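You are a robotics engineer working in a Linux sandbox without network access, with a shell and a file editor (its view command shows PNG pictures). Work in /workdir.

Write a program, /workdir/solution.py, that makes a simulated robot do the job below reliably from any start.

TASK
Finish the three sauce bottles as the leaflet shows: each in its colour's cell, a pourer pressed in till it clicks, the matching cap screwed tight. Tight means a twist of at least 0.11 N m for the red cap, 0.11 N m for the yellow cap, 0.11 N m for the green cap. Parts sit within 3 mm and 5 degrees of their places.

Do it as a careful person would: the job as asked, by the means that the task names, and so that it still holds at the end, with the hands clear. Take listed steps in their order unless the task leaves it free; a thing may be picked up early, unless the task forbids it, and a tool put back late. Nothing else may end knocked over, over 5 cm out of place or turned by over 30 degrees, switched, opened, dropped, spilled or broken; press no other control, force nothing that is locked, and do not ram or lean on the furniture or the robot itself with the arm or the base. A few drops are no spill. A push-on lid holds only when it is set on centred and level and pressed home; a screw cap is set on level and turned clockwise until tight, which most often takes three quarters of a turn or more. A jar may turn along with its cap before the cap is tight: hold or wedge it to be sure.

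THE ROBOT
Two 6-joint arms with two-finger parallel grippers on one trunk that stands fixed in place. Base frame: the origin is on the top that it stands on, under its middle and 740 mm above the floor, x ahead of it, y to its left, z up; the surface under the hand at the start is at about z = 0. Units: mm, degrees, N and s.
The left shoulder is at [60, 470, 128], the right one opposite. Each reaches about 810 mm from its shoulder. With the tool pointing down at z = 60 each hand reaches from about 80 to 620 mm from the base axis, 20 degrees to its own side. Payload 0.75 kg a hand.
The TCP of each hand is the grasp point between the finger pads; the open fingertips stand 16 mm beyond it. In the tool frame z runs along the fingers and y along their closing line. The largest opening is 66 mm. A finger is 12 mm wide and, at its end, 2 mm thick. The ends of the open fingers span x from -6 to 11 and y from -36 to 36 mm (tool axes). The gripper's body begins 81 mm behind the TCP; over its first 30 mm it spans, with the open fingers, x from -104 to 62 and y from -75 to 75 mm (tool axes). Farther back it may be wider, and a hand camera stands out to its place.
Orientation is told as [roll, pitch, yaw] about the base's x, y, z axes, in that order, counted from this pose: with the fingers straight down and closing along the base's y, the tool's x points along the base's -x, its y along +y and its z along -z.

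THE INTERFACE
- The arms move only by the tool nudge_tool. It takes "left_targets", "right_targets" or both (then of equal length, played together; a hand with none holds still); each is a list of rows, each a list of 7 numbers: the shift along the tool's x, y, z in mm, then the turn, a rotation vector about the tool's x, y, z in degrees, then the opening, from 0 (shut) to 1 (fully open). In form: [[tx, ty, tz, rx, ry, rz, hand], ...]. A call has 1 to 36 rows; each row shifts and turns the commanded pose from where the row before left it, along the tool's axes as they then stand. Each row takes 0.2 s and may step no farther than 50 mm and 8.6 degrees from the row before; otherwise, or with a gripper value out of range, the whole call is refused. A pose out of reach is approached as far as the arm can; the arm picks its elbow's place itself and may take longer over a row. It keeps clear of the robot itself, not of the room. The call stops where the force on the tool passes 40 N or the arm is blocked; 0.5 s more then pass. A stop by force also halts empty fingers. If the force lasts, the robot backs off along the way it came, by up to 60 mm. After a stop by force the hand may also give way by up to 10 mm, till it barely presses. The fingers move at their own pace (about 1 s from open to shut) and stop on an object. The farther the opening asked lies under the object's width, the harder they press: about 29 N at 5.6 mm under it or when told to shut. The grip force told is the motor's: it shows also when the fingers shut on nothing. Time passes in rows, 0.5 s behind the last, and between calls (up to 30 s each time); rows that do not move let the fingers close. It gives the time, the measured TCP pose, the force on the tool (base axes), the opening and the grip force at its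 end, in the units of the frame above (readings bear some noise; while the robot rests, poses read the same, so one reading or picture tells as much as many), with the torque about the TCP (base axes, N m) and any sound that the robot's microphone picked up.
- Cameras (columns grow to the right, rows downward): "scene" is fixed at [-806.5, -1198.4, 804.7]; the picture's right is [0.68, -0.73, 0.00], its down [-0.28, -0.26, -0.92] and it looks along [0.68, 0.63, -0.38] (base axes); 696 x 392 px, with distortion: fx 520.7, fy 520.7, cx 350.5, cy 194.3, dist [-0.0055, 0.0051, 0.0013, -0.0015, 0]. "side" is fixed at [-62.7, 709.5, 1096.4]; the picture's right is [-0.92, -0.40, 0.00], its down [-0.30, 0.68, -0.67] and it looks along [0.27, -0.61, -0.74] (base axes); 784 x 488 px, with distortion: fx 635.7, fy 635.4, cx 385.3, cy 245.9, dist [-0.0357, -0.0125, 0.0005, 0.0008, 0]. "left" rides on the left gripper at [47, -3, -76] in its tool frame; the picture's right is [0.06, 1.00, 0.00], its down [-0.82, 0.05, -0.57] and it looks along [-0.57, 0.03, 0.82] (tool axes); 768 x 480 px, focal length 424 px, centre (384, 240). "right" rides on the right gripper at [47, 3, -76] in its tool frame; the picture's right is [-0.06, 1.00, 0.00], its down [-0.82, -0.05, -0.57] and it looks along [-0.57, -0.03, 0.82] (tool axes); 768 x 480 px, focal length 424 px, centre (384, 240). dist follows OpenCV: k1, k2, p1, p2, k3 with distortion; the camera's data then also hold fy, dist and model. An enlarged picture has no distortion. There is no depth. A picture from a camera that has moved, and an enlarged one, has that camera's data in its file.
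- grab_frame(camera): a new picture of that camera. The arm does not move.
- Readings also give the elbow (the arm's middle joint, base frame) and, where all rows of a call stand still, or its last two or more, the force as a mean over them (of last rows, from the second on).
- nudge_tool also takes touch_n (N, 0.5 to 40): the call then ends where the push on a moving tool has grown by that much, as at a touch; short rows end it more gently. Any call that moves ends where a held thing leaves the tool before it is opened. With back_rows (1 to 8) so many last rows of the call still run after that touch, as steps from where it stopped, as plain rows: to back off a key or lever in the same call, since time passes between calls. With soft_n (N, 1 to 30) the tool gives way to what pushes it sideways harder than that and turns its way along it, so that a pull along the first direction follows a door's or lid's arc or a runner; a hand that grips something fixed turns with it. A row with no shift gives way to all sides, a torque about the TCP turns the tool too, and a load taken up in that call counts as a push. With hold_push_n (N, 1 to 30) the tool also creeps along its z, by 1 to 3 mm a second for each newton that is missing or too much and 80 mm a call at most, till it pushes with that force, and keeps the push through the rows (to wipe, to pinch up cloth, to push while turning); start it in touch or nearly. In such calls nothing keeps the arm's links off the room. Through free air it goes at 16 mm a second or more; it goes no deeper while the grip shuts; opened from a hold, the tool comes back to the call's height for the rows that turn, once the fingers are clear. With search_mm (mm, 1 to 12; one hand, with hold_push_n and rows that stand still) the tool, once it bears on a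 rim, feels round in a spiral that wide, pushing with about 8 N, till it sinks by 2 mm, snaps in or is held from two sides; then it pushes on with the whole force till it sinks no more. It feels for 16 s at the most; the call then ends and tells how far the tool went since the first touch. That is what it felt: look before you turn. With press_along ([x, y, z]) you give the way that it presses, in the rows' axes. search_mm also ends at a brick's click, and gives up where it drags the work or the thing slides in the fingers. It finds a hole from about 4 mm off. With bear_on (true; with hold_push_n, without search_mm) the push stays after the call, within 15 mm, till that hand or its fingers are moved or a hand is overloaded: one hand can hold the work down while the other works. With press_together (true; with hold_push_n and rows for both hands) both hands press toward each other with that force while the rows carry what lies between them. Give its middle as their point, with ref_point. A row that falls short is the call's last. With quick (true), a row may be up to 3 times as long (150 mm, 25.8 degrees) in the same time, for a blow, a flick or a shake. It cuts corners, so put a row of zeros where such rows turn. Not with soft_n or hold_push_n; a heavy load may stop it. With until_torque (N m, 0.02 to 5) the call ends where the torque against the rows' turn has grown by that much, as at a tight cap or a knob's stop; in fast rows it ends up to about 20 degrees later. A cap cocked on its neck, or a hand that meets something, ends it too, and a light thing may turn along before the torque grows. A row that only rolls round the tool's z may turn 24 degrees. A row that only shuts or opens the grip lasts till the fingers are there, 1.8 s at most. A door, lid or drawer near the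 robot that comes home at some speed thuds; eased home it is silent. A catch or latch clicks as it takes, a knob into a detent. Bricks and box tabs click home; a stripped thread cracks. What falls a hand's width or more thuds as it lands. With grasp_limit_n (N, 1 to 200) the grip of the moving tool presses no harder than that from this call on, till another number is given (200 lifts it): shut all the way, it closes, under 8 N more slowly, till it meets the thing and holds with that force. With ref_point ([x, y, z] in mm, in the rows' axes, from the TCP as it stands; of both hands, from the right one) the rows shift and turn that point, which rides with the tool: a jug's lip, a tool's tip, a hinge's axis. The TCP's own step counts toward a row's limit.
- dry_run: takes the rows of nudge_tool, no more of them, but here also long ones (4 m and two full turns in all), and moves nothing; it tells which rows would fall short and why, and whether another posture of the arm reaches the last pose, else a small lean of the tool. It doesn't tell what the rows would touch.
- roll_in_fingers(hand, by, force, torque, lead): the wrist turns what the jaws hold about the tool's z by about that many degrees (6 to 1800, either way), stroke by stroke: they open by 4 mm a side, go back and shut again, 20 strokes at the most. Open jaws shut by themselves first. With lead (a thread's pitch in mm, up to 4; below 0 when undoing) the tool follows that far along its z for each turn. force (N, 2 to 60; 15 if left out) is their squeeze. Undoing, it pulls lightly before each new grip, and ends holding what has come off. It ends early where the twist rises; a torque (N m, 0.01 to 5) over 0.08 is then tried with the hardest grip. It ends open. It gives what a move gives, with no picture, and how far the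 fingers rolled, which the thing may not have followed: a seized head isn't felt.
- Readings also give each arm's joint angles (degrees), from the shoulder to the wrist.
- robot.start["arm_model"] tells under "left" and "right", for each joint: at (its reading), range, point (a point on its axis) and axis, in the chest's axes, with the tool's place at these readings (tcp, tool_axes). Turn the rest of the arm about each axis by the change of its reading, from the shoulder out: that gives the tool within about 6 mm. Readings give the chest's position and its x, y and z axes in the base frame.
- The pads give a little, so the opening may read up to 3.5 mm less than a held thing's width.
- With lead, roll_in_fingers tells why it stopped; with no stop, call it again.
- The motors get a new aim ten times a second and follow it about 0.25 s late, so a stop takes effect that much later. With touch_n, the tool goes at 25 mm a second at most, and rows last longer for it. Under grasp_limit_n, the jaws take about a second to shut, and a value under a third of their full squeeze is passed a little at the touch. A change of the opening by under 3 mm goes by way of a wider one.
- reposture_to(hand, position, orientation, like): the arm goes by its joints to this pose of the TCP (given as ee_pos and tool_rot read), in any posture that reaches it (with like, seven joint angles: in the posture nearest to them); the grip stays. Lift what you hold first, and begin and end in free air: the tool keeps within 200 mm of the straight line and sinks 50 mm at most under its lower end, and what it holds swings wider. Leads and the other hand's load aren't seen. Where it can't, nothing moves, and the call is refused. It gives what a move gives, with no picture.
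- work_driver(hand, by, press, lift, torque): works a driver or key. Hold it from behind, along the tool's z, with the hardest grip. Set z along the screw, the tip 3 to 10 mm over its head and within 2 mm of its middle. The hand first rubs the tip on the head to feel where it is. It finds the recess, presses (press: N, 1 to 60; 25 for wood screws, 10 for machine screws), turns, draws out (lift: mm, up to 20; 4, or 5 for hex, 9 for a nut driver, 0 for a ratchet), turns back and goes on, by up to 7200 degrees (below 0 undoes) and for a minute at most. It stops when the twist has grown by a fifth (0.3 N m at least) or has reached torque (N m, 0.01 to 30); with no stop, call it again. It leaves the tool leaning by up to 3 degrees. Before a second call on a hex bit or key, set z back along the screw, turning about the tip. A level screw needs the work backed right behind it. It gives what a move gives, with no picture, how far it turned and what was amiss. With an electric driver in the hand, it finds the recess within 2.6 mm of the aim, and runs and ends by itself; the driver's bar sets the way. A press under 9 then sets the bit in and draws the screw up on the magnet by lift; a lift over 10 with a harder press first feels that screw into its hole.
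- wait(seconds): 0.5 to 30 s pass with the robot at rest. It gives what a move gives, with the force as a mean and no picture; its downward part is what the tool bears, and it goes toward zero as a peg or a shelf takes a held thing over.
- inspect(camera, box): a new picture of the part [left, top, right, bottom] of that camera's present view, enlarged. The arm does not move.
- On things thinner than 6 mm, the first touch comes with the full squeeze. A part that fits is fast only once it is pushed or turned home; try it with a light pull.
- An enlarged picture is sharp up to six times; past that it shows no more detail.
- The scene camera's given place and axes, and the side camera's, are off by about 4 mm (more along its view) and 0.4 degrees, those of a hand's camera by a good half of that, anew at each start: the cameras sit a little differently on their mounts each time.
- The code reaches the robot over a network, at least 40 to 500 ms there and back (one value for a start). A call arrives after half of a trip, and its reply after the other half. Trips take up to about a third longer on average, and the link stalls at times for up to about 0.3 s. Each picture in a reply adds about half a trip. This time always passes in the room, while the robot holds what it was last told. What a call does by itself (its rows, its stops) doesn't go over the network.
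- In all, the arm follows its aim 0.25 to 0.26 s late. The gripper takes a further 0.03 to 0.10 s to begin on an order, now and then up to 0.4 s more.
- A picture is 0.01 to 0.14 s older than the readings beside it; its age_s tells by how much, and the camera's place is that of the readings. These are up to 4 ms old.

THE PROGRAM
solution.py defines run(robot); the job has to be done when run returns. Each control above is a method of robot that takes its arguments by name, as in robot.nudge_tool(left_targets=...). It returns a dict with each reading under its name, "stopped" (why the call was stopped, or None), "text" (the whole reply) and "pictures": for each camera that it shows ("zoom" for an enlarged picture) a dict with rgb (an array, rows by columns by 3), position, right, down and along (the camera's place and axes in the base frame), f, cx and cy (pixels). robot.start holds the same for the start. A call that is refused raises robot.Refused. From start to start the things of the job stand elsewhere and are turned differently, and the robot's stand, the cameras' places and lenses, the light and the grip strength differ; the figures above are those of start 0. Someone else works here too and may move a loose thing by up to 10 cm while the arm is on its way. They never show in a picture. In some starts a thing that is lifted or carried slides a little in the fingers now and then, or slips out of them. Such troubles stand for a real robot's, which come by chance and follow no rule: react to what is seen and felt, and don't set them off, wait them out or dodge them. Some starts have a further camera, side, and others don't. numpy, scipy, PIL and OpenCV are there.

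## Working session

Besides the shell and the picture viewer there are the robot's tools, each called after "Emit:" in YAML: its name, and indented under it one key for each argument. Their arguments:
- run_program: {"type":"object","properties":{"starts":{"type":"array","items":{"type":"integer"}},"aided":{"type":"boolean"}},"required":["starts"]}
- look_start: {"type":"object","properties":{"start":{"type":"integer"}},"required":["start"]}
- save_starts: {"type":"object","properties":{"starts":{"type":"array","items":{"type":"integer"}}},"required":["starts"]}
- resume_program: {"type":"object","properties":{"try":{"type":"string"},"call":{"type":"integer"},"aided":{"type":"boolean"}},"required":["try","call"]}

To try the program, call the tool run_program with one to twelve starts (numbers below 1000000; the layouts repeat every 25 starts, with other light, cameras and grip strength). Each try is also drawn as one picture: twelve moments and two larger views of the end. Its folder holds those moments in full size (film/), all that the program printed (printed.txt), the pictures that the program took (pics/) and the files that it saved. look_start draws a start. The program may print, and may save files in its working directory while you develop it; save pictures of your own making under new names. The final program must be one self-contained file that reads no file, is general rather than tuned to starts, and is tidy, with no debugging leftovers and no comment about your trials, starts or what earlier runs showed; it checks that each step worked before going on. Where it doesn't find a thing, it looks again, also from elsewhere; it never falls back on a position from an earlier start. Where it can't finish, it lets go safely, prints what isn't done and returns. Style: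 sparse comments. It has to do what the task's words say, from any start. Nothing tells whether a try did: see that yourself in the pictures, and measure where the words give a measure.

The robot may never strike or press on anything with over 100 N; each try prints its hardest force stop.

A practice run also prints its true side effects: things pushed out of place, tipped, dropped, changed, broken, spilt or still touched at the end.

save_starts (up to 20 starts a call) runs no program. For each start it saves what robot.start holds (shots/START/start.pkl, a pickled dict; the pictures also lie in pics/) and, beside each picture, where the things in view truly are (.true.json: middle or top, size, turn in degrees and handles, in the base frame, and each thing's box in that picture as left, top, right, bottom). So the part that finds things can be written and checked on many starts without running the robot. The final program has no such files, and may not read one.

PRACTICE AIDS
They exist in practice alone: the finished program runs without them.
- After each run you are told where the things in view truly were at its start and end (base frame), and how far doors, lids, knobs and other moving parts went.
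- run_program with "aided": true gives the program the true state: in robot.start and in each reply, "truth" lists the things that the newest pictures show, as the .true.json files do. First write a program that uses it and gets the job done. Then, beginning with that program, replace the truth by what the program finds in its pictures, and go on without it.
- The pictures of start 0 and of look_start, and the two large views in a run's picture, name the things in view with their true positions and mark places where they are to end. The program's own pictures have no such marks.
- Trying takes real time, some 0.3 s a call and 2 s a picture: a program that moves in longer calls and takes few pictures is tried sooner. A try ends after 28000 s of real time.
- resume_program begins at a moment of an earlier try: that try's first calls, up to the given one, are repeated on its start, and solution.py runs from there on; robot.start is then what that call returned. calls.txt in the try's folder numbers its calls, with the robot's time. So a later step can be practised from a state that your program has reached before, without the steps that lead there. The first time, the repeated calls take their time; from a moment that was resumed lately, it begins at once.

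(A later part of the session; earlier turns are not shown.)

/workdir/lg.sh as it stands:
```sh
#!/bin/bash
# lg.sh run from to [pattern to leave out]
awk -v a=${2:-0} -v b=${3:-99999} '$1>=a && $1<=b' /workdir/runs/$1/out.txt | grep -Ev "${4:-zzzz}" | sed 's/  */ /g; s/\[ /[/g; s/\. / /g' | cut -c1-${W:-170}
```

```bash
cd /workdir; W=170 ./lg.sh 021_start57 312 470 | cut -c1-170 | head -150
```

```text
 312 708 hold T[4.1 -0.1 28.4] z[-1 0 -100.] share 0.66 [0.1 0 -0 0 0.2 -0 ]
 313 716 truth white pourer [284.0, 10.0, 202.0] 2
 313 716  r 22 [279.8 21.2 221 ] g 12.2 F [-11.2 -23.1 -11.2] tz -0.02 q6 4.8
 314 716 hold T[4.3 -0.1 28.5] z[-1 0 -100.] share 0.63 [0.1 -0 0.1 -0 0.2 -0 ]
 314 716 top bottle share 0.96 [-0.5 0 0 ]
 314 716 < sight_place T[304.2 -7.5 115.3] z[0 0 100.] 
 315 720 truth white pourer [272.0, 18.0, 152.0] 2
 315 720  r 2 [267.6 29.2 170.3] g 12.2 F [8.7 17.5 6.7] tz 0.04 q6 7.0
 316 720 hold T[4.3 -0.1 28.4] z[-1 -0 -100.] share 0.42 [-0 0.1 -0.1 -0 0.1 0 ]
 316 720 top bottle share 1.00 [-0.5 -0.3 0 ]
 316 720 < sight_place T[303.9 -7.5 115.3] z[0 0 100.] 
 317 723 truth white pourer [308.0, -5.0, 170.0] 2
 317 723  r 8 [303.5 5.7 188.7] g 12.2 F [-10.5 -19.6 -6 ] tz -0.02 q6 2.1
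 318 726 truth white pourer [311.0, -4.0, 142.0] 0
 318 726  r 7 [307 7.4 160.4] g 12.2 F [1.1 -0.1 4.7] tz 0.02 q6 2.3
 319 728  r 7 [306.8 7.5 160 ] g 12.2 F [-2.9 -6.3 -1.1] tz 0.03 q6 2.3
 320 730  r 7 [304.7 6.1 160.6] g 12.2 F [-9.6 -18.6 -6.8] tz 0.01 q6 2.2
 321 732  r 7 [305.3 6.2 160 ] g 12.2 F [-9.9 -20.4 -7.2] tz 0.01 q6 2.2
 322 734 truth white pourer [309.0, -3.0, 146.0] 1
 322 734 truth white pourer [381.0, -59.0, 12.0] 0
 322 734  r 7 [304.6 7.9 164.7] g 12.2 F [1 1.9 5.2] tz 0.02 q6 2.4
 323 737 truth white pourer [309.0, -5.0, 140.0] 0
 323 737  r 7 [304.6 6.3 159 ] g 12.2 F [-7.6 -17.2 -5 ] tz 0.02 q6 2.3
 323 737 settle 6 [-0.6 -0.7 -2 -0.2 0.1 0.1]
 324 737 hold T[4.4 -0.1 28.4] z[-1 -0 -100.] share 0.57 [0.1 -0.1 0 -0 0.2 -0 ]
 324 737 caddy right local [-0.4 0.1 -0.2 -0 -0 -0 ]
 324 737 < line_up T[305.8 -4 143.7] z[1 1 -100.] cpu 5
 325 740 truth white pourer [310.0, -3.0, 129.0] 0
 325 740  r 7 [305.3 8.1 147.9] g 12.2 F [4.6 9.6 6.2] tz 0.0 q6 2.3
 325 740 < lower 2.56 
 325 740 < enter T[305.8 -4 143.7] z[1 1 -100.] cpu 5
 325 740 > fasten right T[305.8 -4 143.7] z[1 1 -100.]
 325 740 > press right
 326 741  r 2 [305.6 7.8 146.2] g 12.2 F [4.9 8.9 7.9] tz -0.01 q6 2.3
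 327 742  r 2 [305.7 8.2 146.2] g 12.2 F [7.3 14.9 14.2] tz -0.02 q6 2.3
 328 743  r 2 [305.7 8.3 146.3] g 12.2 F [7.5 12.9 14.2] tz 0.0 q6 2.3
 329 745  r 2 [305.7 8 146.2] g 12.2 F [6.4 13.5 16.6] tz -0.06 q6 2.3
 330 746  r 2 [305.7 7.9 146.2] g 12.2 F [7.2 13.7 18 ] tz -0.05 q6 2.2
 331 747  r 2 [305.8 7.8 146.2] g 12.2 F [5.3 10.6 17.4] tz 0.0 q6 2.2
 332 748  r 2 [305.8 7.8 146.2] g 12.2 F [5.4 12 19.1] tz -0.04 q6 2.2
 333 750  r 2 [306 8.1 146.2] g 12.2 F [3.2 8.5 21.5] tz 0.01 q6 2.2
 334 751  r 2 [306 8.1 146.3] g 12.2 F [3.9 9.3 20.5] tz -0.07 q6 2.2
 335 752  r 2 [306 8.1 146.3] g 12.2 F [3.5 8.1 23.4] tz -0.05 q6 2.2
 336 753  r 2 [306.1 8.3 146.3] g 12.2 F [-0.2 0.3 23.7] tz -0.01 q6 2.2
 337 754  r 2 [306.4 8.8 146.1] g 12.2 F [2.9 7.6 27.1] tz -0.06 q6 2.2
 338 756  r 2 [306.5 9.1 145.9] g 12.2 F [3.2 7.2 28.5] tz -0.03 q6 2.1
 339 757  r 2 [306.9 9.7 145 ] g 12.2 F [3.4 7.9 31 ] tz 0.01 q6 2.1
 340 758 truth white pourer [311.0, -1.0, 127.0] 1
 340 758  r 2 [307 9.8 145 ] g 12.2 F [3.8 9.3 32.6] tz -0.02 q6 2.0
 341 759  r 2 [307.1 9.8 145 ] g 12.2 F [3.7 9.7 35.3] tz -0.01 q6 2.0
 341 759 > let_go right
 342 761  r 3 [306.9 9.1 146.2] g 12.2 F [-2.4 -5.1 -9 ] tz -0.03 q6 2.0
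 343 762  r 2 [307.5 10 148.5] g 26.1 F [3 8.9 -1.7] tz -0.04 q6 2.0
 344 764  r 4 [305.5 6.2 178.3] g 26.1 F [-0.1 0.9 -6.9] tz -0.06 q6 2.0
 344 764 > find_seat right rpourer[304 -8 127.] t0
 345 765  r 3 [295 -19.1 225.5] g 66.0 F [-0.8 0.9 -7.3] tz -0.01 q6 -0.7
 346 765 caddy right local [0 0.4 0.1 0 0 0 ]
 347 771  r 22 [341.6 -9 217.5] g 66.0 F [-3.6 -4.3 1.1] tz 0.08 q6 -159.3
 348 771 caddy right local [-0.2 0.3 0.1 -0 -0 -0 ]
 349 774  r 5 [300.9 5.7 231.9] g 66.0 F [10.6 20.4 7.7] tz -0.01 q6 -147.9
 350 774 caddy right added [-0.1 0.2 0.2 -0.1 -0 -0.1]
 350 774 top pourer share 1.00 [-1 0 0.5]
 350 774 < find_seat True 
 350 774 ! advance TROUBLE it is not home
 350 774 > free_hands rpourer[304 -7 128.] t0
 351 776  r 2 [301.1 6.3 231.2] g 66.0 F [7.3 13.8 8 ] tz -0.01 q6 -147.9
 352 778  r 2 [301 6.2 231.2] g 66.0 F [5.3 11.5 4.9] tz 0.01 q6 -147.9
 353 780  r 7 [292.7 -2.3 274.5] g 66.0 F [-2.6 -6.3 -8.1] tz 0.01 q6 -148.7
 353 780 > advance rpourer[304 -7 128.] t0
 353 780 < choose [right hold(slant 0 w 13 [3.5 0 27.9]) T[305.8 -3.8 143.7] z[0 0 -100.]] 
 353 780 < choose [right hold(slant 0 w 13 [3.5 0 27.9]) T[305.8 -3.8 143.7] z[0 0 -100.]] 
 353 780 > take right rpourer[304 -7 128.] t0 hold(slant 0 w 13 [3.5 0 27.9]) T[305.8 -3.8 143.7] z[0 0 -100.] []
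 354 786  r 22 [306.4 8.6 178.1] g 27.1 F [-1.5 -1.5 2.3] tz 0.03 q6 -1.3
 355 786 caddy right local [0.2 0.2 -0 -0 -0 0.1]
 356 788  r 7 [304.4 6.9 163.7] g 27.1 F [-7.6 -14.3 -3.8] tz 0.0 q6 -0.7
 357 791  r 7 [305.1 7.6 171.9] g 27.1 F [2 3 6.4] tz 0.02 q6 -1.1
 358 793  r 7 [303.8 9.3 169.8] g 27.1 F [2.2 3.1 4.8] tz 0.02 q6 -0.6
 359 795  r 7 [306.1 6.4 169.6] g 27.1 F [2.6 1.5 5.1] tz 0.05 q6 -1.1
 360 797  r 7 [304.5 6.5 166.3] g 27.1 F [-7.7 -13.4 -3.4] tz -0.03 q6 -1.0
 360 797 settle 5 [-0.7 -0.8 -2.5 -0.2 0.2 0 ]
 361 799  r 5 [305.2 7.3 143.4] g 27.1 F [9.5 14.9 5.3] tz 0.01 q6 -1.0
 362 800  r 1 [305.2 7.6 142.6] g 27.1 F [12 21.7 4 ] tz -0.03 q6 -1.0
 363 802  r 3 [304.9 7.7 143 ] g 19.8 F [4.8 6 0.9] tz 0.06 q6 -0.9
 363 802 ! take TROUBLE the fingers did not close on it as they should
 363 802 ! advance TROUBLE the fingers did not close on it as they should
 363 802 > free_hands rpourer[304 -7 128.] t0
 364 803  r 2 [304.9 7.7 143.1] g 19.8 F [1.5 2.2 0.1] tz 0.01 q6 -0.9
 365 805  r 2 [305.1 7.4 143.9] g 27.6 F [-5 -9.4 -4.8] tz 0.01 q6 -0.9
 366 807  r 7 [305.5 8.6 182.7] g 27.6 F [-11.7 -22.1 -8.9] tz 0.03 q6 -1.1
 366 807 > advance rpourer[304 -7 128.] t0
 366 807 < choose [right hold(slant 0 w 13 [3.5 0 27.9]) T[307.1 -5 143.7] z[0 0 -100.]] 
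 366 807 < choose [right hold(slant 0 w 13 [3.5 0 27.9]) T[307.1 -5 143.7] z[0 0 -100.]] 
 366 807 > take right rpourer[304 -7 128.] t0 hold(slant 0 w 13 [3.5 0 27.9]) T[307.1 -5 143.7] z[0 0 -100.] []
 367 809  r 6 [305.6 4.6 177.8] g 27.6 F [-0.4 -0.5 0.6] tz 0.01 q6 28.4
 368 809 caddy right local [-0.1 0.5 0 0 -0 0.1]
 369 812  r 7 [306.8 6.6 170.4] g 27.6 F [-4.1 -8.4 0 ] tz 0.04 q6 29.1
 370 814  r 7 [306.5 4.9 167.6] g 27.6 F [-1.2 -4.7 1.5] tz 0.04 q6 28.8
 371 817  r 7 [307 6.6 170.7] g 27.6 F [1.6 2.7 5.6] tz 0.02 q6 28.8
 371 817 settle 3 [0.6 0.6 1.8 0.1 -0.2 0 ]
 372 819  r 6 [306.1 6.9 145.3] g 27.6 F [10.5 19.3 5 ] tz 0.03 q6 28.9
 373 820  r 3 [305.7 6.5 143 ] g 19.1 F [11.5 21.9 4 ] tz 0.0 q6 28.8
 373 820 ! take TROUBLE the fingers did not close on it as they should
 373 820 ! advance TROUBLE the fingers did not close on it as they should
 373 820 > free_hands rpourer[304 -7 128.] t0
 374 822  r 2 [306.3 6.4 143.9] g 15.4 F [0.6 0.3 0.5] tz -0.02 q6 28.8
 375 823  r 2 [306.3 6.4 147.4] g 27.0 F [-8.2 -15 -6.5] tz -0.01 q6 28.8
 376 825  r 7 [307 6.2 184 ] g 27.0 F [-11.7 -21.5 -9.2] tz -0.01 q6 28.8
 376 825 < next_part ypourer[375 -63 13.] t1 
 376 825 > finish ypourer[375 -63 13.] t1
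 376 825 > advance ypourer[375 -63 13.] t1
 376 825 < choose [right hold(slant 15 w 13 [8.8 0 29.4]) T[374.3 -63.2 31.6] z[-25 5 -97.]] 
 376 825 > examine right ypourer[375 -63 13.] t1
 377 831  r 13 [367.9 -48.8 162.2] g 65.9 F [11 11.5 4.6] tz 0.07 q6 85.1
 378 831 caddy right local [0.1 0.2 0.2 -0.1 -0 0.1]
 379 836  r 13 [392.6 -117.8 154.8] g 65.9 F [15.6 12.9 2.6] tz 0.11 q6 -16.0
 380 836 caddy right local [-0.2 0.6 -0.2 -0 -0.1 0 ]
 381 842  r 22 [437.8 -75.7 150.9] g 65.9 F [-14.9 -13.2 -5.4] tz -0.07 q6 -165.6
 382 842 caddy right local [0 0.1 0.3 0 0.1 0 ]
 382 842 best pourer ('0.76', array([0.1, -0.1, 0.6, 0.6, 1 , -1.5]), 'T[375.3 -62.7 1.5] z[1 -3 100.]')
 382 842 < examine [v378 v380 v382] 
 382 842 < choose [right hold(slant 15 w 13 [8.8 0 29.4]) T[374.8 -63.6 32.2] z[-27 7 -96.]] 
 382 842 > take right ypourer[375 -63 14.] t2 hold(slant 15 w 13 [8.8 0 29.4]) T[374.8 -63.6 32.2] z[-27 7 -96.] [v378 v380 v382]
 383 846  r 6 [385.9 -51.3 66.8] g 27.0 F [-5.6 -6.3 1 ] tz 0.0 q6 -128.7
 384 846 fit pourer 4 share 0.76 last 0.71 [0.5 -0.7 0 -1.2 0.1 0.4]
 385 849  r 7 [384.6 -54.6 54.5] g 27.0 F [3.2 2.7 4.5] tz 0.08 q6 -127.6
 386 851  r 7 [382 -51.5 52 ] g 27.0 F [2.5 1.4 4.3] tz 0.08 q6 -127.5
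 387 853  r 7 [385.3 -53.2 54.7] g 27.0 F [3.2 2.2 4.5] tz 0.08 q6 -127.6
 388 856  r 7 [382.3 -51.4 54.3] g 27.0 F [2.8 1.7 4.5] tz 0.07 q6 -127.4
 389 858  r 7 [383.6 -53.4 56 ] g 27.0 F [1.7 0.9 4.8] tz 0.13 q6 -127.5
 389 858 settle 5 [-0 -1.2 1.8 -0.1 0 0 ]
 390 860  r 5 [377.3 -50.5 32.1] g 27.0 F [2.3 2.1 4.8] tz 0.09 q6 -127.7
 391 862  r 3 [377 -50.6 31.3] g 11.7 F [0.5 0 6.8] tz 0.04 q6 -127.7
 391 862 > lift right
 392 864 truth white pourer [380.0, -58.0, 39.0] 0
 392 864  r 6 [376.4 -50.8 58.9] g 11.8 F [0.5 0.9 -7 ] tz -0.07 q6 -126.9
 393 864 hold T[9.4 -0.1 28.9] z[-26 0 -97.] share 0.71 [0.1 -0.1 0.1 0 -0.1 -0 ]
 393 864 < lift v393 
 393 864 > enter right T[305.4 -81.6 145.7] z[13 22 -97.]
 393 864 > line_up right T[305.4 -81.6 145.7] z[13 22 -97.]
 394 864 hold T[9.4 -0.1 28.9] z[-25 -0 -97.] share 0.71 [-0 -0 -0 -0 -0.1 0 ]
 395 870 truth white pourer [324.0, -118.0, 207.0] 0
 395 870  r 19 [320 -110.4 230.2] g 11.8 F [9.1 12.5 5.2] tz 0.05 q6 -7.4
 396 870 truth white pourer [310.0, -156.0, 127.0] 0
 396 870 hold T[9.4 -0.1 29 ] z[-25 0 -97.] share 0.69 [0 0.1 0.1 0 -0.1 0 ]
 396 870 caddy right local [-0 0.2 -0 0.1 -0 0 ]
 396 870 top bottle share 0.88 [0 0 0.]
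 396 870 < sight_place T[304.6 -82.9 115.3] z[-0 -0 100.] 
 397 873 truth white pourer [277.0, -68.0, 168.0] 0
 397 873  r 4 [270.8 -58.7 191.4] g 11.9 F [1.1 2 6.1] tz 0.06 q6 3.1
 398 873 hold T[9.5 -0.1 29 ] z[-25 0 -97.] share 0.46 [0 -0.1 -0 0 0 -0 ]
```

```bash
cd /workdir; cat src/d_move.py; cat src/i_rig.py
```

```text
class Arm(Kinematics):
    """Moves one arm. Each joint sticks within a band about its command; load tells where in it, -1 to 1."""

    def __init__(self, side, rig, start):
        super().__init__(side, start)
        self.rig, self.bias, self.grip, self.load = rig, np.zeros(3), 1., np.zeros(6)
        self.held, self.hold, self.width = None, None, 0
        self.read(start)
        self.command = self.told.copy()
        camera = camera_pose(start['pictures'][side])
        self.mount = pose([46.95, 2.7 * self.sign, -75.6], self.told[:3, :3].T @ camera[:3, :3])

    def read(self, reply):
        R = Rotation.from_euler('xyz', reply[self.side + '_tool_rot'], degrees=True).as_matrix() @ DOWN
        self.told = pose(reply[self.side + '_ee_pos'] - self.bias, R)
        self.q = self.solve(self.told)[0]
        self.opening = reply[self.side + '_finger_gap']
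        self.force = np.array(reply.get(self.side + '_mean force', reply[self.side + '_force']), float)
        self.twist = -float(R[:, 2] @ reply[self.side + '_ft_torque'])

    @property
    def tool(self):
        return self.corrected(self.told, self.joint_axes(self.q)) @ self.fingers

    @property
    def aim(self):
        return self.q + wrap(self.solve(self.command)[0] - self.q)

    @property
    def tip(self):
        """In the tool's frame, the foot of what it holds, or else the fingers' ends."""
        return self.hold[:3, 3] if self.held else UP * TIP

    def reach(self, T, most=10., margin=2.):
        """Like joints_for, but the tool leans about its tip towards the shoulder where that brings T within reach."""
        axis = unit(cross(UP, self.shoulder - T[:3, 3]))
        leans = (about(apply(T, self.tip), turn(axis * lean)) @ T for lean in np.arange(0, most, .3))
        return self.joints_for(next((T for T in leans if self.rough_joints(T)[1] >= SPARE), T), margin, SPARE)

    def slack(self, q):
        """Half the width of each joint's band."""
        reach = norm((self.joint_axes(q)[2][:3, 3] - self.shoulder)[:2])
        return np.array([.13, .5 + reach / 750, .4, .1, .2, .07])

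    def look(self):
        view = View(self.rig.robot.grab_frame(camera=self.side)['pictures'][self.side], self)
        step = .3 * (self.told[:3, 3] - (view.told @ inv(self.mount))[:3, 3])
        self.bias = self.bias + step
        self.told, self.command = shifted(self.told, -step), shifted(self.command, -step)
        self.q = self.solve(self.told)[0]
        return view

    def send(self, aims, grip=None, rest=0, **options):
        """Leads the command through poses, one row each unless the step is too long."""
        self.grip = self.grip if grip is None else float(np.clip(grip / FULL_OPEN, 0, 1))
        path = [self.command]
        for aim in aims:
            first, d = path[-1], gap(path[-1], aim)
            n = int(max(norm(d[:3]) // 48, norm(d[3:]) // 8.4)) + 1
            path += [moved(first, d * (k + 1) / n) for k in range(n)]
        path += path[-1:] * rest
        while True:
            steps = [inv(a) @ b for a, b in zip(path[:36], path[1:37])]
            rows = [[*D[:3, 3].tolist(), *turn_of(D[:3, :3]).tolist(), self.grip] for D in steps]
            reply = self.rig.call('nudge_tool', **{self.side + '_targets': rows}, **options)
            path = path[len(rows):]
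            short = reply['stopped'] or 'out of reach' in reply['text']
            self.command = self.told.copy() if short else path[0]
            if short:
                self.load[:] = 0
            if self.held and not self.grip and self.opening < self.held.shape.width - 5:
                self.held.lose(self.tool[:3, 3])
                self.held = None
                raise Trouble('it slipped out of the fingers')
            if short or len(path) == 1:
                return reply

    def relax(self, under=0.):
        """Takes the command back to where the arm is, or a little under that, so that it stops pressing."""
        self.send([shifted(self.told, -UP * under)], rest=1)
        self.load[:] = 0

    def roll(self, by, step, lead=0., **options):
        """Turns the wrist, advancing by lead for each full turn."""
        turns = np.linspace(0, by, int(abs(by) / step) + 2)[1:]
        return self.send([self.command @ pose(UP * lead * a / 360, rz(a)) for a in turns], **options)

    def play(self, aims, **options):
        """Leads the command through joint angles."""
        slack, last = self.slack(aims[-1]), self.aim
        for aim in aims:
            self.load, last = np.clip(self.load + (aim - last) / slack, -1, 1), aim
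        return self.send([self.joint_axes(aim)[2] for aim in aims], **options)

    def follow(self, qs, **options):
        """Goes through joint angles, a row each, taking up the slack where a joint turns back."""
        middle = self.aim - self.q - self.load * self.slack(self.q)
        load, last, aims = self.load, self.q, []
        for q in qs:
            slack = self.slack(q)
            load, last = np.clip(load + 3 * (q - last) / slack, -1, 1), q
            aims.append(q + middle + load * slack)
        return self.play(aims, **options)

    def swing_to(self, qs, step=40., **options):
        """Goes through free air, straight in joint space to each of qs."""
        lag = self.load * self.slack(self.q)
        if abs(self.aim - self.q - lag).max() > 1.6:
            self.command = self.joint_axes(self.q + lag)[2]
        path = [self.q]
        for q in qs:
            first = path[-1]
            tips = [self.joint_axes(first + (q - first) * t)[2] for t in np.linspace(0, 1, 7)]
            n = int(sum(max(norm(d[:3]) / step, norm(d[3:]) / 7.5) for d in map(gap, tips, tips[1:]))) + 1
            path += [first + (q - first) * (k + 1) / n for k in range(n)]
        return self.follow(path[1:], **options)

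    def line(self, T, step=10., **options):
        """Goes straight to T, or as far as the arm reaches."""
        first = self.tool
        d = gap(first, T)
        n = int(max(norm(d[:3]) / step, norm(d[3:]) / 6)) + 1
        qs = [self.reach(moved(first, d * (k + 1) / n), margin=1) for k in range(n)]
        qs = np.array([q for q in qs if q is not None] or [self.q])
        qs[:, 1] = np.clip(qs[:, 1], *sorted([self.q[1], qs[-1, 1]]))
        return self.follow(qs, **options)

    def keep_to(self, point, tries):
        """Brings the hand's reading back to a point; left to itself the arm creeps off by some millimetres."""
        for _ in range(tries):
            miss = point - self.told[:3, 3]
            if norm(miss) > 1.8:
                self.line(shifted(self.tool, miss), 3, rest=1)

    def settle(self, T, across, along=1.5, way=-UP):
        """Repeats a short run-up to T, with every joint turning one way, till the tip is about that near its place."""
        goal = self.reach(T, margin=1)
        if goal is None:
            raise Trouble('out of reach')
        T = self.tool_at(goal)
        for k, ease in enumerate([1, 1, 1, 1.2, 1.4, 1.6, 1.8, 2.1, 2.5, 3]):
            miss = (apply(T, self.tip) - apply(self.tool, self.tip)) / ease
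            if norm(cross(miss, way)) < across and abs(miss @ way) < along and norm(gap(self.tool, T)[3:]) < 1.2 * ease:
                return
            joints, slack = self.joint_axes(goal), self.slack(goal)
            rate = np.linalg.solve(self.jacobian(joints, joints[2][:3, 3]), np.r_[way, 0, 0, 0])
            sense = np.where(rate < -.01, -1., 1.)
            sense[1] = 1
            end = self.aim + (goal - self.q) * (1 if k < 2 else .7) + (sense - self.load) * slack
            back = sense * np.maximum(2.4 * slack + .3, np.minimum(6 * abs(rate), 2))
            self.play([end - back * share for share in (1, 1, .6, .3, .12, .03, 0)])
        raise Trouble('the hand does not come to rest where it should')


# ---------------------------------------------------------------- looking about

SURVEY, HOLLOW = [(330, 430), (210, 170), (420, 170)], .15
# How a held part may have moved in the fingers: aside, down and in pitch.
SLIPS = [(0, slide, 0) for slide in (0, 3, 6, 10)]
BOTTLE_SLIPS = SLIPS + [(0, slide, 0) for slide in (15, 20, 25, -4)] + [
    (aside, slide, pitch) for slide in (0, 3, 6, 10, -4) for aside, pitch in ((3, 0), (-3, 0), (0, 7), (0, -7))]


def levelled(T):
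    """Takes a pose that is all but upright to be so."""
    return pose(T[:3, 3], swing(T[:3, 2], UP) @ T[:3, :3]) if angle(T[:3, 2], UP) < 4.5 else T


def flipped(T, shape):
    return T @ about(shape.middle, rx(180))


def refit(views, part, T):
    """The best fit about a pose, whichever way up the part may be."""
    shape, guesses = part.shape, [T, flipped(T, part.shape)]
    if shape is not BOTTLE:
        guesses += [pose(apply(T, shape.middle) - R @ shape.middle, R) for R in resting_ways(shape)]
    return best_fit(views, part, guesses, (8, 5, 3, 2, 1, 1))


def hollowness(view, T):
    """How much darker than its rim the foot of a cap is; None if it doesn't show."""
    rim, inside = apply(T, ring(13.6, 0)), apply(T, lathe((3, 0), (6, 0), (9, 0)))
    if unit(view.T[:3, 3] - T[:3, 3]) @ T[:3, 2] > -.35 or (view.labels_at(rim) == HIDDEN).mean() > .2:
        return None
    rim, inside = [sample(view.rgb, view.project(P)[None])[0].max(1) + 10. for P in (rim, inside)]
    return float(np.log(np.median(rim) / np.percentile(inside, 30)))


class Rig:
    """Both arms, and what their cameras show."""

    def __init__(self, robot):
        self.robot, self.room, self.surveys, self.part = robot, Room(), 0, None
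        self.arms = [Arm(side, self, robot.start) for side in ('left', 'right')]
        self.calibration, self.parked = Calibration(self.arms), []

    def call(self, name, **arguments):
        reply = getattr(self.robot, name)(**arguments)
        for arm in self.arms:
            arm.read(reply)
        sounds = re.findall('snap|click|pop', ' '.join(re.findall('heard:.*', reply['text'])))
        if sounds and self.part and self.part.shape is POURER:
            self.part.fast = sounds[-1] != 'pop'
        return reply

    def move(self, arm, q, **options):
        for step in (40, 20, 12):
            vias = None if q is None else self.room.route(arm, q)
            if vias is None:
                raise Trouble('no clear way')
            if not arm.swing_to(vias, step, rest=1, **options)['stopped']:
                return
            arm.line(shifted(arm.tool, UP * 40))
        raise Trouble('stopped on the way')

    def park(self, arm):
        if arm not in self.parked:
            self.move(arm, arm.joints_for(pose([230, -430 * arm.sign, 280], DOWN)), grip=FULL_OPEN)
            self.parked.append(arm)

    def go(self, arm, q, **options):
        """Takes an arm to joint angles, with the other one out of the way."""
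        self.park(self.arms[arm is self.arms[0]])
        self.parked = [other for other in self.parked if other is not arm]
        self.move(arm, q, **options)

    def look(self, arm):
        view = arm.look()
        if arm.held:
            self.watch_hold(arm, view)
        self.watch_caddy(view)
        return view

    def watch_hold(self, arm, view):
        """Measures how the part sits in the fingers, and hides it in the picture."""
        part, tool, hold, best = arm.held, view.tool, arm.hold, .3
        plumb = swing(UP, unit(-tool[2, :3] * [1, 0, 1]))
        axes, clear = np.kron(np.eye(2), tool[:3, :3] @ plumb), part.shape is BOTTLE
        for aside, slide, pitch in BOTTLE_SLIPS if clear else SLIPS:
            slipped = any((aside, slide, pitch))
            play = 1 if slipped else .5
            spread = .8 if aside else .3, .4, play, .4, .15 if clear and not pitch else play, .6
            fit = fit_part([view], part, tool @ pose(plumb @ (aside, 0, slide), ry(pitch)) @ hold, axes * spread,
                           (3, 2, 1.5, 1, 1)[1 - slipped:], .5, swell=.5 if clear else 1.5)
            merit = fit['share'] - .04 * bool(slide) - .16 * bool(aside or pitch) if fit else 0
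            if merit > best:
                best, arm.hold = merit, inv(tool) @ fit['T']
        for points, _ in part.shape.pieces:
            view.hide(cv2.convexHull(view.project(apply(tool @ arm.hold, points)).astype(np.float32)))

    def watch_caddy(self, view):
        """Notes where the picture shows the caddy, and learns the arm's errors from it."""
        found, calibration = spot_caddy(view), self.calibration
        fit = calibration.places and fit_caddy(view, inv(calibration.caddy) @ view.T, (12, 8, 4, 2, 2))
        if found and (not fit or found['count'] > fit['count'] + 10):
            fit = found
        if fit and fit['whole']:
            surprise = calibration.weigh(view, fit)[0] if calibration.places else None
            if surprise is None or surprise > 40 and calibration.weigh(view, fit, anywhere=True)[0] < 20:
                calibration.new_place(on_table(view.T @ inv(fit['camera'])))
                calibration.add(view, fit)
            elif surprise < 40 and not view.arm.held:
                calibration.add(view, fit)
            self.room.caddy = calibration.caddy
            view.place()
        if fit and fit['fair']:
            surprise, camera = calibration.weigh(view, fit)
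            view.over_caddy = camera if surprise < 40 else None

    def caddy_in(self, view):
        """The caddy's pose as it is seen from a view."""
        return self.room.caddy if view.over_caddy is None else view.T @ inv(view.over_caddy)

    def visit(self, arm, point, distance, merit, floor):
        """Takes a picture of a point from the clear posture of most merit; None if there is none."""
        for scale in (1, 1.3, 1.7):
            options = sorted(outlooks(arm, point, distance * scale), key=lambda option: -merit(*option))
            for q, _ in options:
                if (arm.tool_at(q)[2, 3] > floor and self.room.clearance(arm, [q])[0] > 30
                        and self.room.route(arm, q) is not None):
                    self.go(arm, q, grip=None if arm.held else FULL_OPEN)
                    return self.look(arm)
        return None

    def vantage(self, arm, view, tool, points):
        """Joint angles level with a pose, from which points show past the fingers and what they hold in view."""
        def merit(q):
            T = arm.tool_at(q)
            return (view.labels_at(points, T @ inv(view.tool) @ view.T) != HIDDEN).mean() - .002 * norm(gap(T, tool))

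        qs = [arm.reach(shifted(tool, d), 15) for d in grid(*[range(-96, 97, 12)] * 2, [0])]
        qs = sorted((q for q in qs if q is not None), key=merit, reverse=True)
        return next((q for q in qs if self.room.clearance(arm, [q])[0] > 12), None)

    def inspect(self, arm, point, distance, count, floor=0):
        """Pictures of a point from different sides."""
        views = []

        def merit(q, sight):
            apart = min([45] + [angle(sight, point - view.T[:3, 3]) for view in views])
            return apart - .15 * travel(q, arm.q) - max(angle(sight, -UP) - 28, 0)

        for _ in range(count):
            views += filter(None, [self.visit(arm, point, distance, merit, floor)])
        for view in views:
            view.place()
        return views

    def calibrate(self, arm):
        """Looks at the caddy from the postures that tell most about an arm's errors."""
        tried = []

        def merit(q, _):
            apart = min([25] + [travel(q, other) for other in tried])
            return self.calibration.gain(arm, q) - .02 * travel(q, arm.q) + .3 * apart

        while len(tried) < 4 or len(tried) < 11 and sum(s[0] is arm for s in self.calibration.sightings) < 7:
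            self.visit(arm, self.room.caddy[:3, 3] + UP * CADDY_TOP, (300, 250)[len(tried) % 2], merit, 170)
            tried.append(arm.q)

    def survey(self):
        """Looks over the whole table, each time from other places, and finds all that is loose on it."""
        room, views, offset = self.room, [], rz(140 * self.surveys)[:, 0] * 50 * bool(self.surveys)
        for arm in sorted(self.arms, key=lambda arm: abs(arm.tool[1, 3]), reverse=True):
            own = [view for x, y in SURVEY for view in self.inspect(arm, offset + (x, -arm.sign * y, 0), 400, 3, 170)]
            if not self.surveys and len(own) > 3:
                arm.fingers = find_fingers(own)
            views += own
        self.surveys += 1
        if room.caddy is None:
            raise Trouble('the caddy was not found')
        for arm in sorted(self.arms, key=lambda arm: arm in self.parked):
            if sum(s[0] is arm for s in self.calibration.sightings) < 7 or room.seen is None:
                self.calibrate(arm)
        for view in views:
            view.place()
        map_table(room, views)
        search, loose = Search(room, views, TABLE_LOW, TABLE_HIGH), [part for part in room.parts if part.seat is None]
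        for part in loose:
            part.loose = None
        for part in loose:
            part.loose = search.find(part)
        pourers = sorted((part for part in loose if part.shape is POURER and part.T is not None),
                         key=lambda part: (room.caddy @ part.home)[1, 3])
        for part, T in zip(pourers, sorted((part.T for part in pourers), key=lambda T: T[1, 3])):
            part.loose = T
        map_cloths(room, views)

    def find_seat(self, arm, part):
        """Looks for a part at its place and measures how it sits there; tells whether it is there."""
        shape, home = part.shape, part.home
        views = self.inspect(arm, apply(self.room.caddy @ home, UP * shape.height * .8), 170 + shape.height / 3, 3, 165)
        if not views:
            raise Trouble('its place cannot be seen')
        caddy = self.caddy_in(views[-1])
        if shape is CAP:
            fits = [fit_part(views, part, caddy @ shifted(home, UP * up), (2, 2, 4, 3, 3, 5), (5, 3, 2, 1, 1))
                    for up in (0, 6, 12)]
        else:
            fits = [find_top(views, shape, caddy @ home, np.arange(-1.5, 12, .5))]
        fit = max(filter(None, fits), key=lambda fit: fit['share'], default=dict(share=0))
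        if fit['share'] < {BOTTLE: .62, POURER: .85, CAP: .45}[shape]:
            return False
        if shape is BOTTLE and not right_colour(views, part, fit['T']):
            return False
        part.seat = inv(caddy) @ fit['T']
        return True

    def find_again(self, part):
        """Looks for a part at its place if it was lost near there, about where it was lost, and then everywhere."""
        if part.lost_at is not None:
            near = np.clip(part.lost_at * [1, 1, 0], [150, -500, 0], [520, 500, 0])
            arm = self.arms[int(near[1] < 0)]
            if norm((self.room.caddy @ part.home)[:2, 3] - near[:2]) < 100 and self.find_seat(arm, part):
                return
            views = self.inspect(arm, near, 340, 4, 150)
            part.loose = Search(self.room, views, near[:2] - 170, near[:2] + 170).find(part)
        if part.loose is None:
            self.survey()
        if part.loose is None:
            raise Trouble('not found')

    def examine(self, arm, part):
        """Measures a loose part from close by; gives the pictures."""
        shape, before = part.shape, part.centre
        views = self.inspect(arm, before + UP * 8, 160 + .7 * shape.height, 3, 100 + before[2])
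        fit = refit(views, part, part.T)
        if fit and norm(apply(fit['T'], shape.middle) - before) > 4:
            fit = refit(views, part, fit['T'])
        if not fit or fit['share'] < shape.sure * (.7 if norm(apply(fit['T'], shape.middle) - before) < 4 else 1):
            part.lose(before)
            raise Trouble('it is not where it was')
        part.loose = fit['T']
        if shape is CAP:
            part.loose = self.open_end_first(arm, part, views)
        return views

    def open_end_first(self, arm, part, views):
        """A cap's pose, with its foot at the open end."""
        ends = [part.T, flipped(part.T, CAP)]
        for _ in range(3):
            shown = [[h for h in (hollowness(view, T) for view in views) if h is not None] for T in ends]
            if any(shown):
                foot, top = [np.mean(values) if values else HOLLOW for values in shown]
                return ends[int(top > foot)]
            views += filter(None, [self.visit(arm, part.centre, 190, lambda q, sight: abs(sight @ part.T[:3, 2]), 80)])
        raise Trouble('its open end does not show')
```

```bash
cd /workdir; W=150 ./lg.sh 021_start57 415 470 | cut -c1-150 | head -110; sed -n 1,110p src/e_parts.py
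```

```text
 415 903 caddy right local [-0.2 -0.1 -0 0.1 -0 -0 ]
 415 903 top pourer share 1.00 [-0.4 0.1 0.5]
 415 903 < find_seat True 
 415 903 < next_part rpourer[304 -7 128.] t0 
 415 903 > finish rpourer[304 -7 128.] t0
 415 903 > advance rpourer[304 -7 128.] t0
 415 903 < choose [right hold(slant 0 w 13 [3.5 0 27.9]) T[304.2 -3.4 143.7] z[0 0 -100.]] 
 415 903 < choose [right hold(slant 0 w 13 [3.5 0 27.9]) T[304.2 -3.4 143.7] z[0 0 -100.]] 
 415 903 > take right rpourer[304 -7 128.] t0 hold(slant 0 w 13 [3.5 0 27.9]) T[304.2 -3.4 143.7] z[0 0 -100.] []
 416 908  r 13 [302.5 8.8 179.1] g 27.0 F [-10.2 -21.7 -9.1] tz 0.03 q6 -30.2
 417 908 caddy right local [-0.1 0.2 0.1 0 0 0.1]
 418 910  r 7 [303.8 8.5 166.9] g 27.0 F [3.3 3.8 5.7] tz 0.05 q6 -30.8
 418 910 settle 1 [0.1 0.8 -1.9 -0.3 0.2 -0 ]
 419 912  r 5 [302.9 8 146.5] g 27.0 F [12.2 22.9 4.1] tz 0.0 q6 -30.7
 420 914  r 3 [302.6 7.5 146.2] g 12.1 F [6.8 10.7 0.6] tz 0.02 q6 -30.7
 420 914 > fasten right T[304.2 -3.4 143.7] z[0 0 -100.]
 420 914 > press right
 421 916  r 2 [302.7 7.8 146 ] g 12.1 F [11.7 20.8 4.7] tz 0.05 q6 -30.7
 422 917 truth white pourer [308.0, -4.0, 127.0] 1
 422 917  r 2 [302.2 7.4 146 ] g 12.1 F [11.8 21.9 6 ] tz 0.05 q6 -30.7
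 423 918  r 2 [302.2 7.3 146 ] g 12.1 F [12.1 19.9 7.2] tz -0.02 q6 -30.7
 424 919  r 2 [302 7 146.1] g 12.1 F [10.7 20.1 8.2] tz 0.02 q6 -30.7
 425 920  r 2 [302.2 7.3 146 ] g 12.1 F [10.3 18.4 9.7] tz 0.0 q6 -30.7
 426 922  r 2 [302.6 7.4 146 ] g 12.1 F [10.3 19.1 11.1] tz 0.0 q6 -30.7
 427 923  r 2 [302.6 7.3 146 ] g 12.1 F [9.6 17.6 13.5] tz -0.01 q6 -30.7
 428 924  r 2 [302.7 7.3 146 ] g 12.1 F [9.4 16 13.4] tz 0.01 q6 -30.7
 429 925  r 2 [303.4 7.4 146.1] g 12.1 F [8.8 15.9 14.6] tz -0.03 q6 -30.7
 430 927  r 2 [303.4 7.4 146.1] g 12.1 F [8.3 15.2 16.1] tz -0.02 q6 -30.8
 431 928  r 2 [303.4 7.4 146.1] g 12.1 F [8.1 14.2 17.4] tz -0.02 q6 -30.8
 432 929  r 2 [303.4 7.4 146.1] g 12.1 F [7 12.9 18.4] tz 0.0 q6 -30.8
 433 930  r 2 [303.5 7.5 146.1] g 12.1 F [5.9 12.6 19.9] tz -0.01 q6 -30.8
 434 932  r 2 [303.5 7.6 146.1] g 12.2 F [6.3 10.7 21.6] tz 0.0 q6 -30.8
 435 933  r 2 [303.4 8.2 145.9] g 12.2 F [4.5 9.4 22 ] tz -0.03 q6 -30.9
 436 934  r 2 [303.6 8.7 146.3] g 12.2 F [4.8 8.2 23.7] tz -0.01 q6 -30.9
 436 934 > let_go right
 437 935 truth red sauce bottle [311.0, -3.0, 71.0] -90.0 1
 437 935  r 2 [303.9 8.6 149.6] g 12.2 F [-4.1 -5.4 -3.4] tz -0.02 q6 -31.0
 438 937 truth red sauce bottle [311.0, -3.0, 68.0] -90.0 0
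 438 937  r 2 [304.6 8.7 149.7] g 26.1 F [-2.8 -4.4 -1.2] tz 0.01 q6 -31.0
 439 938  r 4 [304.7 8.4 175.2] g 26.1 F [-4.6 -7.6 -6.6] tz -0.01 q6 -31.0
 439 938 > find_seat right rpourer[304 -8 127.] t0
 440 940  r 6 [295.9 -18 217.2] g 65.6 F [5.4 10.2 -0.1] tz 0.07 q6 -0.9
 441 940 caddy right local [-0.2 0.2 0.1 0 -0 0.1]
 442 946  r 22 [340.1 -9.4 216.5] g 65.6 F [-3 -3.1 1.6] tz 0.1 q6 -159.1
 443 946 caddy right local [-0.2 0.1 0 0 -0.1 0.1]
 444 955  r 36 [275.3 25.7 203.1] g 65.6 F [3.5 9 -2 ] tz 0.11 q6 126.7
 445 957  r 5 [268.2 29.1 209.4] g 65.6 F [3.6 4.1 -3.9] tz 0.16 q6 158.8
 446 957 caddy right added [-0.2 0.4 0.1 -0 0 0 ]
 446 957 top pourer share 1.00 [-0.9 1.4 0.5]
 446 957 < find_seat True 
 446 957 ! advance TROUBLE it is not home
 446 957 > free_hands rpourer[305 -7 128.] t0
 447 959  r 2 [268.3 28.8 208.4] g 65.6 F [-2.7 -9.4 -7.5] tz 0.1 q6 158.7
 448 960  r 2 [268.1 28.5 210 ] g 65.6 F [-2.7 -9.6 -7.2] tz 0.11 q6 158.6
 449 963  r 7 [255.5 28.7 247.2] g 65.6 F [-5.9 -23.3 -10.1] tz 0.1 q6 157.2
 449 963 > advance rpourer[305 -7 128.] t0
 449 963 < choose [right hold(slant 0 w 13 [3.5 0 27.9]) T[305.3 -3.2 143.7] z[0 0 -100.]] 
 449 963 < choose [right hold(slant 0 w 13 [3.5 0 27.9]) T[305.3 -3.2 143.7] z[0 0 -100.]] 
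 449 963 > take right rpourer[305 -7 128.] t0 hold(slant 0 w 13 [3.5 0 27.9]) T[305.3 -3.2 143.7] z[0 0 -100.] []
 450 969  r 26 [305.5 7.9 178.5] g 27.3 F [-4.9 -9.4 -1.7] tz -0.05 q6 -30.8
 451 969 caddy right local [-0.2 0.1 0 -0 0.1 0 ]
 452 972  r 7 [305.3 8.2 171.1] g 27.3 F [0 -1.3 4.6] tz -0.03 q6 -30.8
 452 972 settle 1 [0.3 0.3 2.2 0.1 0 0.1]
 453 974  r 6 [304.8 8.4 142 ] g 27.3 F [12.6 24 4.3] tz 0.02 q6 -30.8
 454 975  r 2 [303.9 7.5 144.2] g 27.3 F [12 23.3 4 ] tz -0.05 q6 -30.5
 455 977  r 3 [303.2 6 145.9] g 11.8 F [-0.7 -2.3 -1.3] tz -0.01 q6 -30.5 >> None heard: pop
 455 977 > fasten right T[305.3 -3.2 143.7] z[0 0 -100.]
 455 977 > press right
 456 978  r 2 [303.4 6.2 146.4] g 11.8 F [5.4 12.6 1.7] tz -0.02 q6 -30.5
 457 980  r 2 [303.5 6.7 144.6] g 11.8 F [10.5 19.9 6.3] tz 0.04 q6 -30.5 >> None heard: snap
 457 980 > let_go right
 458 981  r 2 [303.6 6.4 144.5] g 11.8 F [9.8 18.9 9.2] tz -0.03 q6 -30.5
 459 982  r 2 [303.4 6.2 146.4] g 26.2 F [-7.8 -12.5 -5.7] tz -0.05 q6 -30.5
 460 984  r 5 [304.2 5.8 169.2] g 26.2 F [-10.5 -19.7 -6.4] tz 0.01 q6 -30.9
 460 984 > find_seat right rpourer[304 -8 127.] t0
 461 986  r 6 [296.2 -18.6 223.7] g 66.1 F [0.3 0.9 -7 ] tz 0.02 q6 -1.1
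 462 986 caddy right local [-0 -0.3 0 0 -0 0.1]
 463 992  r 22 [267.2 26.6 216.8] g 66.1 F [0.9 4.3 3.2] tz -0.06 q6 159.0
 464 992 caddy right added [0.1 0.2 -0.3 -0.1 0.1 0 ]
 465 1001  r 36 [335.2 -3.6 222.7] g 66.1 F [-12.4 -14.5 -7.8] tz -0.1 q6 -126.7
 466 1003  r 5 [343.9 -6.6 226.9] g 66.1 F [-15.5 -18.3 -10.3] tz -0.11 q6 -158.9
 467 1003 caddy right local [-0 -0.5 -0 -0 -0 -0 ]
 467 1003 top pourer share 1.00 [-0.3 0.4 0 ]
 467 1003 < find_seat True 
 467 1003 < next_part ycap[303 -453 18.] t0 
 467 1003 > finish ycap[303 -453 18.] t0
 467 1003 > advance ycap[303 -453 18.] t0
 467 1003 < choose [right hold(slant 0 w 31 [0 0 22.7]) T[303.3 -453.3 23.2] z[1 0 -100.]] 
 467 1003 > examine right ycap[303 -453 18.] t0
 468 1011  r 30 [301.5 -415.2 114.9] g 66.1 F [11.1 5.6 0 ] tz -0.09 q6 18.9
 470 1016  r 17 [330.9 -469.4 118.9] g 66.1 F [12.7 -0.2 1.3] tz 0.01 q6 -126.4
# ---------------------------------------------------------------- the parts

def lathe(*profile):
    return np.concatenate([ring(r, z) for r, z in profile])


def rounded_box(half, corner, *levels):
    rim = ring(1, 0, 16) @ rz(11.25).T
    return np.concatenate([rim * corner + np.sign(rim) * (half - corner) + UP * z for z in levels])


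class Shape:
    """A kind of part, z up from its foot.

    pieces: convex, with their colours (None: the part's own); solids, balls: its bulk at rest and in the hand;
    width, opening: of the fingers on it and before; grips: how far they pass its axis, and how low they reach;
    slant: how far from its axis the hand may come when fitting it; rests: tilts at which it can be let go;
    level: the height of its foot when fitted; entry: how far above that it is still free;
    sure: the share of its edges that must show for it to count as seen.
    """

    def __init__(self, name, height, radius, pieces, solids, balls, width, opening, grips, slant, rests, level,
                 entry, sure):
        self.name, self.height, self.radius, self.pieces, self.solids = name, height, radius, pieces, solids
        self.width, self.opening, self.grips, self.slant = width, opening, grips, slant
        self.rests, self.level, self.entry, self.sure = rests, level, entry, sure
        self.middle, self.points = UP * height / 2, np.concatenate([points for points, _ in pieces])
        self.balls = np.array([(0, 0, z, r) for z, r in balls], float)

    def solids_at(self, T):
        return [(T @ pose(UP * z), half) for z, half in self.solids]


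BOTTLE = Shape('bottle', 112., 21., [(rounded_box(20.8, 3, 1, 80), None), (lathe((10.7, 97), (10.7, 112)), PALE)],
               solids=[(44, (21, 21, 44)), (100, (11.5, 12))], balls=[(20, 29), (45, 29), (70, 29), (103, 14)],
               width=42, opening=60, grips=[(14, 53)], slant=25, rests=(0, 90), level=12.3, entry=42, sure=.36)
POURER = Shape('pourer', 24., 10.2, [(lathe((6, 0), (7.3, 1.5), (7.3, 9)), PALE), (lathe((10.2, 9), (10.2, 11)), PALE),
                                     (lathe((6.5, 11), (6.5, 21.5), (4, 24)), PALE)],
               solids=[(12, (7, 12)), (10, (10.2, 1))], balls=[(11, 12)],
               width=13, opening=27, grips=[(6, 12.2), (3.5, 12.2)],
               slant=25, rests=(0, 6, 12, 69), level=115.3, entry=16, sure=.45)
CAP = Shape('cap', 35., 15.5, [(lathe((15.3, 0), (15.3, 33), (14, 35)), None)],
            solids=[(17.5, (15.5, 17.5))], balls=[(13, 18), (22, 18)],
            width=31, opening=47, grips=[(12, 7), (8, 13)],
            slant=5, rests=(0, 7, 14, 90), level=108.8, entry=33, sure=.45)
ORDER = [BOTTLE, POURER, CAP]


class Part:
    """A loose part has its pose in the base frame, one in the caddy its seat in the caddy's.

    It is fast once it has clicked or come tight.
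    """

    def __init__(self, room, shape, cell):
        self.room, self.shape, self.cell, self.colour = room, shape, cell, PALE if shape is POURER else cell
        self.loose, self.seat, self.lost_at, self.misses = None, None, None, []
        self.done, self.fast, self.rounds, self.fastenings = False, False, 0, 0

    def lose(self, near):
        self.loose, self.seat, self.lost_at, self.done = None, None, near, False

    @property
    def T(self):
        return self.loose if self.seat is None else self.room.caddy @ self.seat

    @property
    def centre(self):
        return apply(self.T, self.shape.middle)

    @property
    def beneath(self):
        """The finished parts under it, from the bottle up."""
        return [part for shape in ORDER[:ORDER.index(self.shape)] for part in self.room.parts
                if part.shape is shape and part.cell == self.cell and part.done]

    @property
    def home(self):
        """Where it belongs, in the caddy's frame."""
        x, y = CELL_X[self.cell], 0
        for part in self.beneath:
            x, y, _ = apply(part.seat, UP * part.shape.height)
        return pose([x, y, self.shape.level])

    @property
    def upright(self):
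        return angle(self.T[:3, 2], UP) < 4.5

    @property
    def fitted(self):
        return (self.seat is not None and self.upright and norm(gap(self.home, self.seat)[:3]) < 2.8
                and (self.fast or self.shape is BOTTLE))

    def __str__(self):
        return f'{self.shape.name} of the {COLOURS[self.cell]} cell'


FAR_LABEL, NEAR_LABEL = [rectangle_edges((0, 56.6, 21.2), (16.15, 12.3), counts) for counts in ((8, 5), (20, 12))]
FACES = [rz(90 * k) @ np.array([[0, 0, 1.], [1, 0, 0], [0, 1, 0]]) for k in range(4)]


def label_edges(view, T):
    """Like outline, for the white fields on those faces of a bottle that are turned to the camera."""
    at, outward = NEAR_LABEL if norm(view.T[:3, 3] - apply(T, BOTTLE.middle)) < 135 else FAR_LABEL
    for face in FACES:
        F = T @ pose(R=face)
        P = apply(F, at)
        if unit(view.T[:3, 3] - P.mean(0)) @ F[:3, 2] > .2:
            out = outward @ F[:3, :3].T
            yield P, *view.normals(P, out @ skew(F[:3, 2]), out), np.full(len(P), PALE)
```

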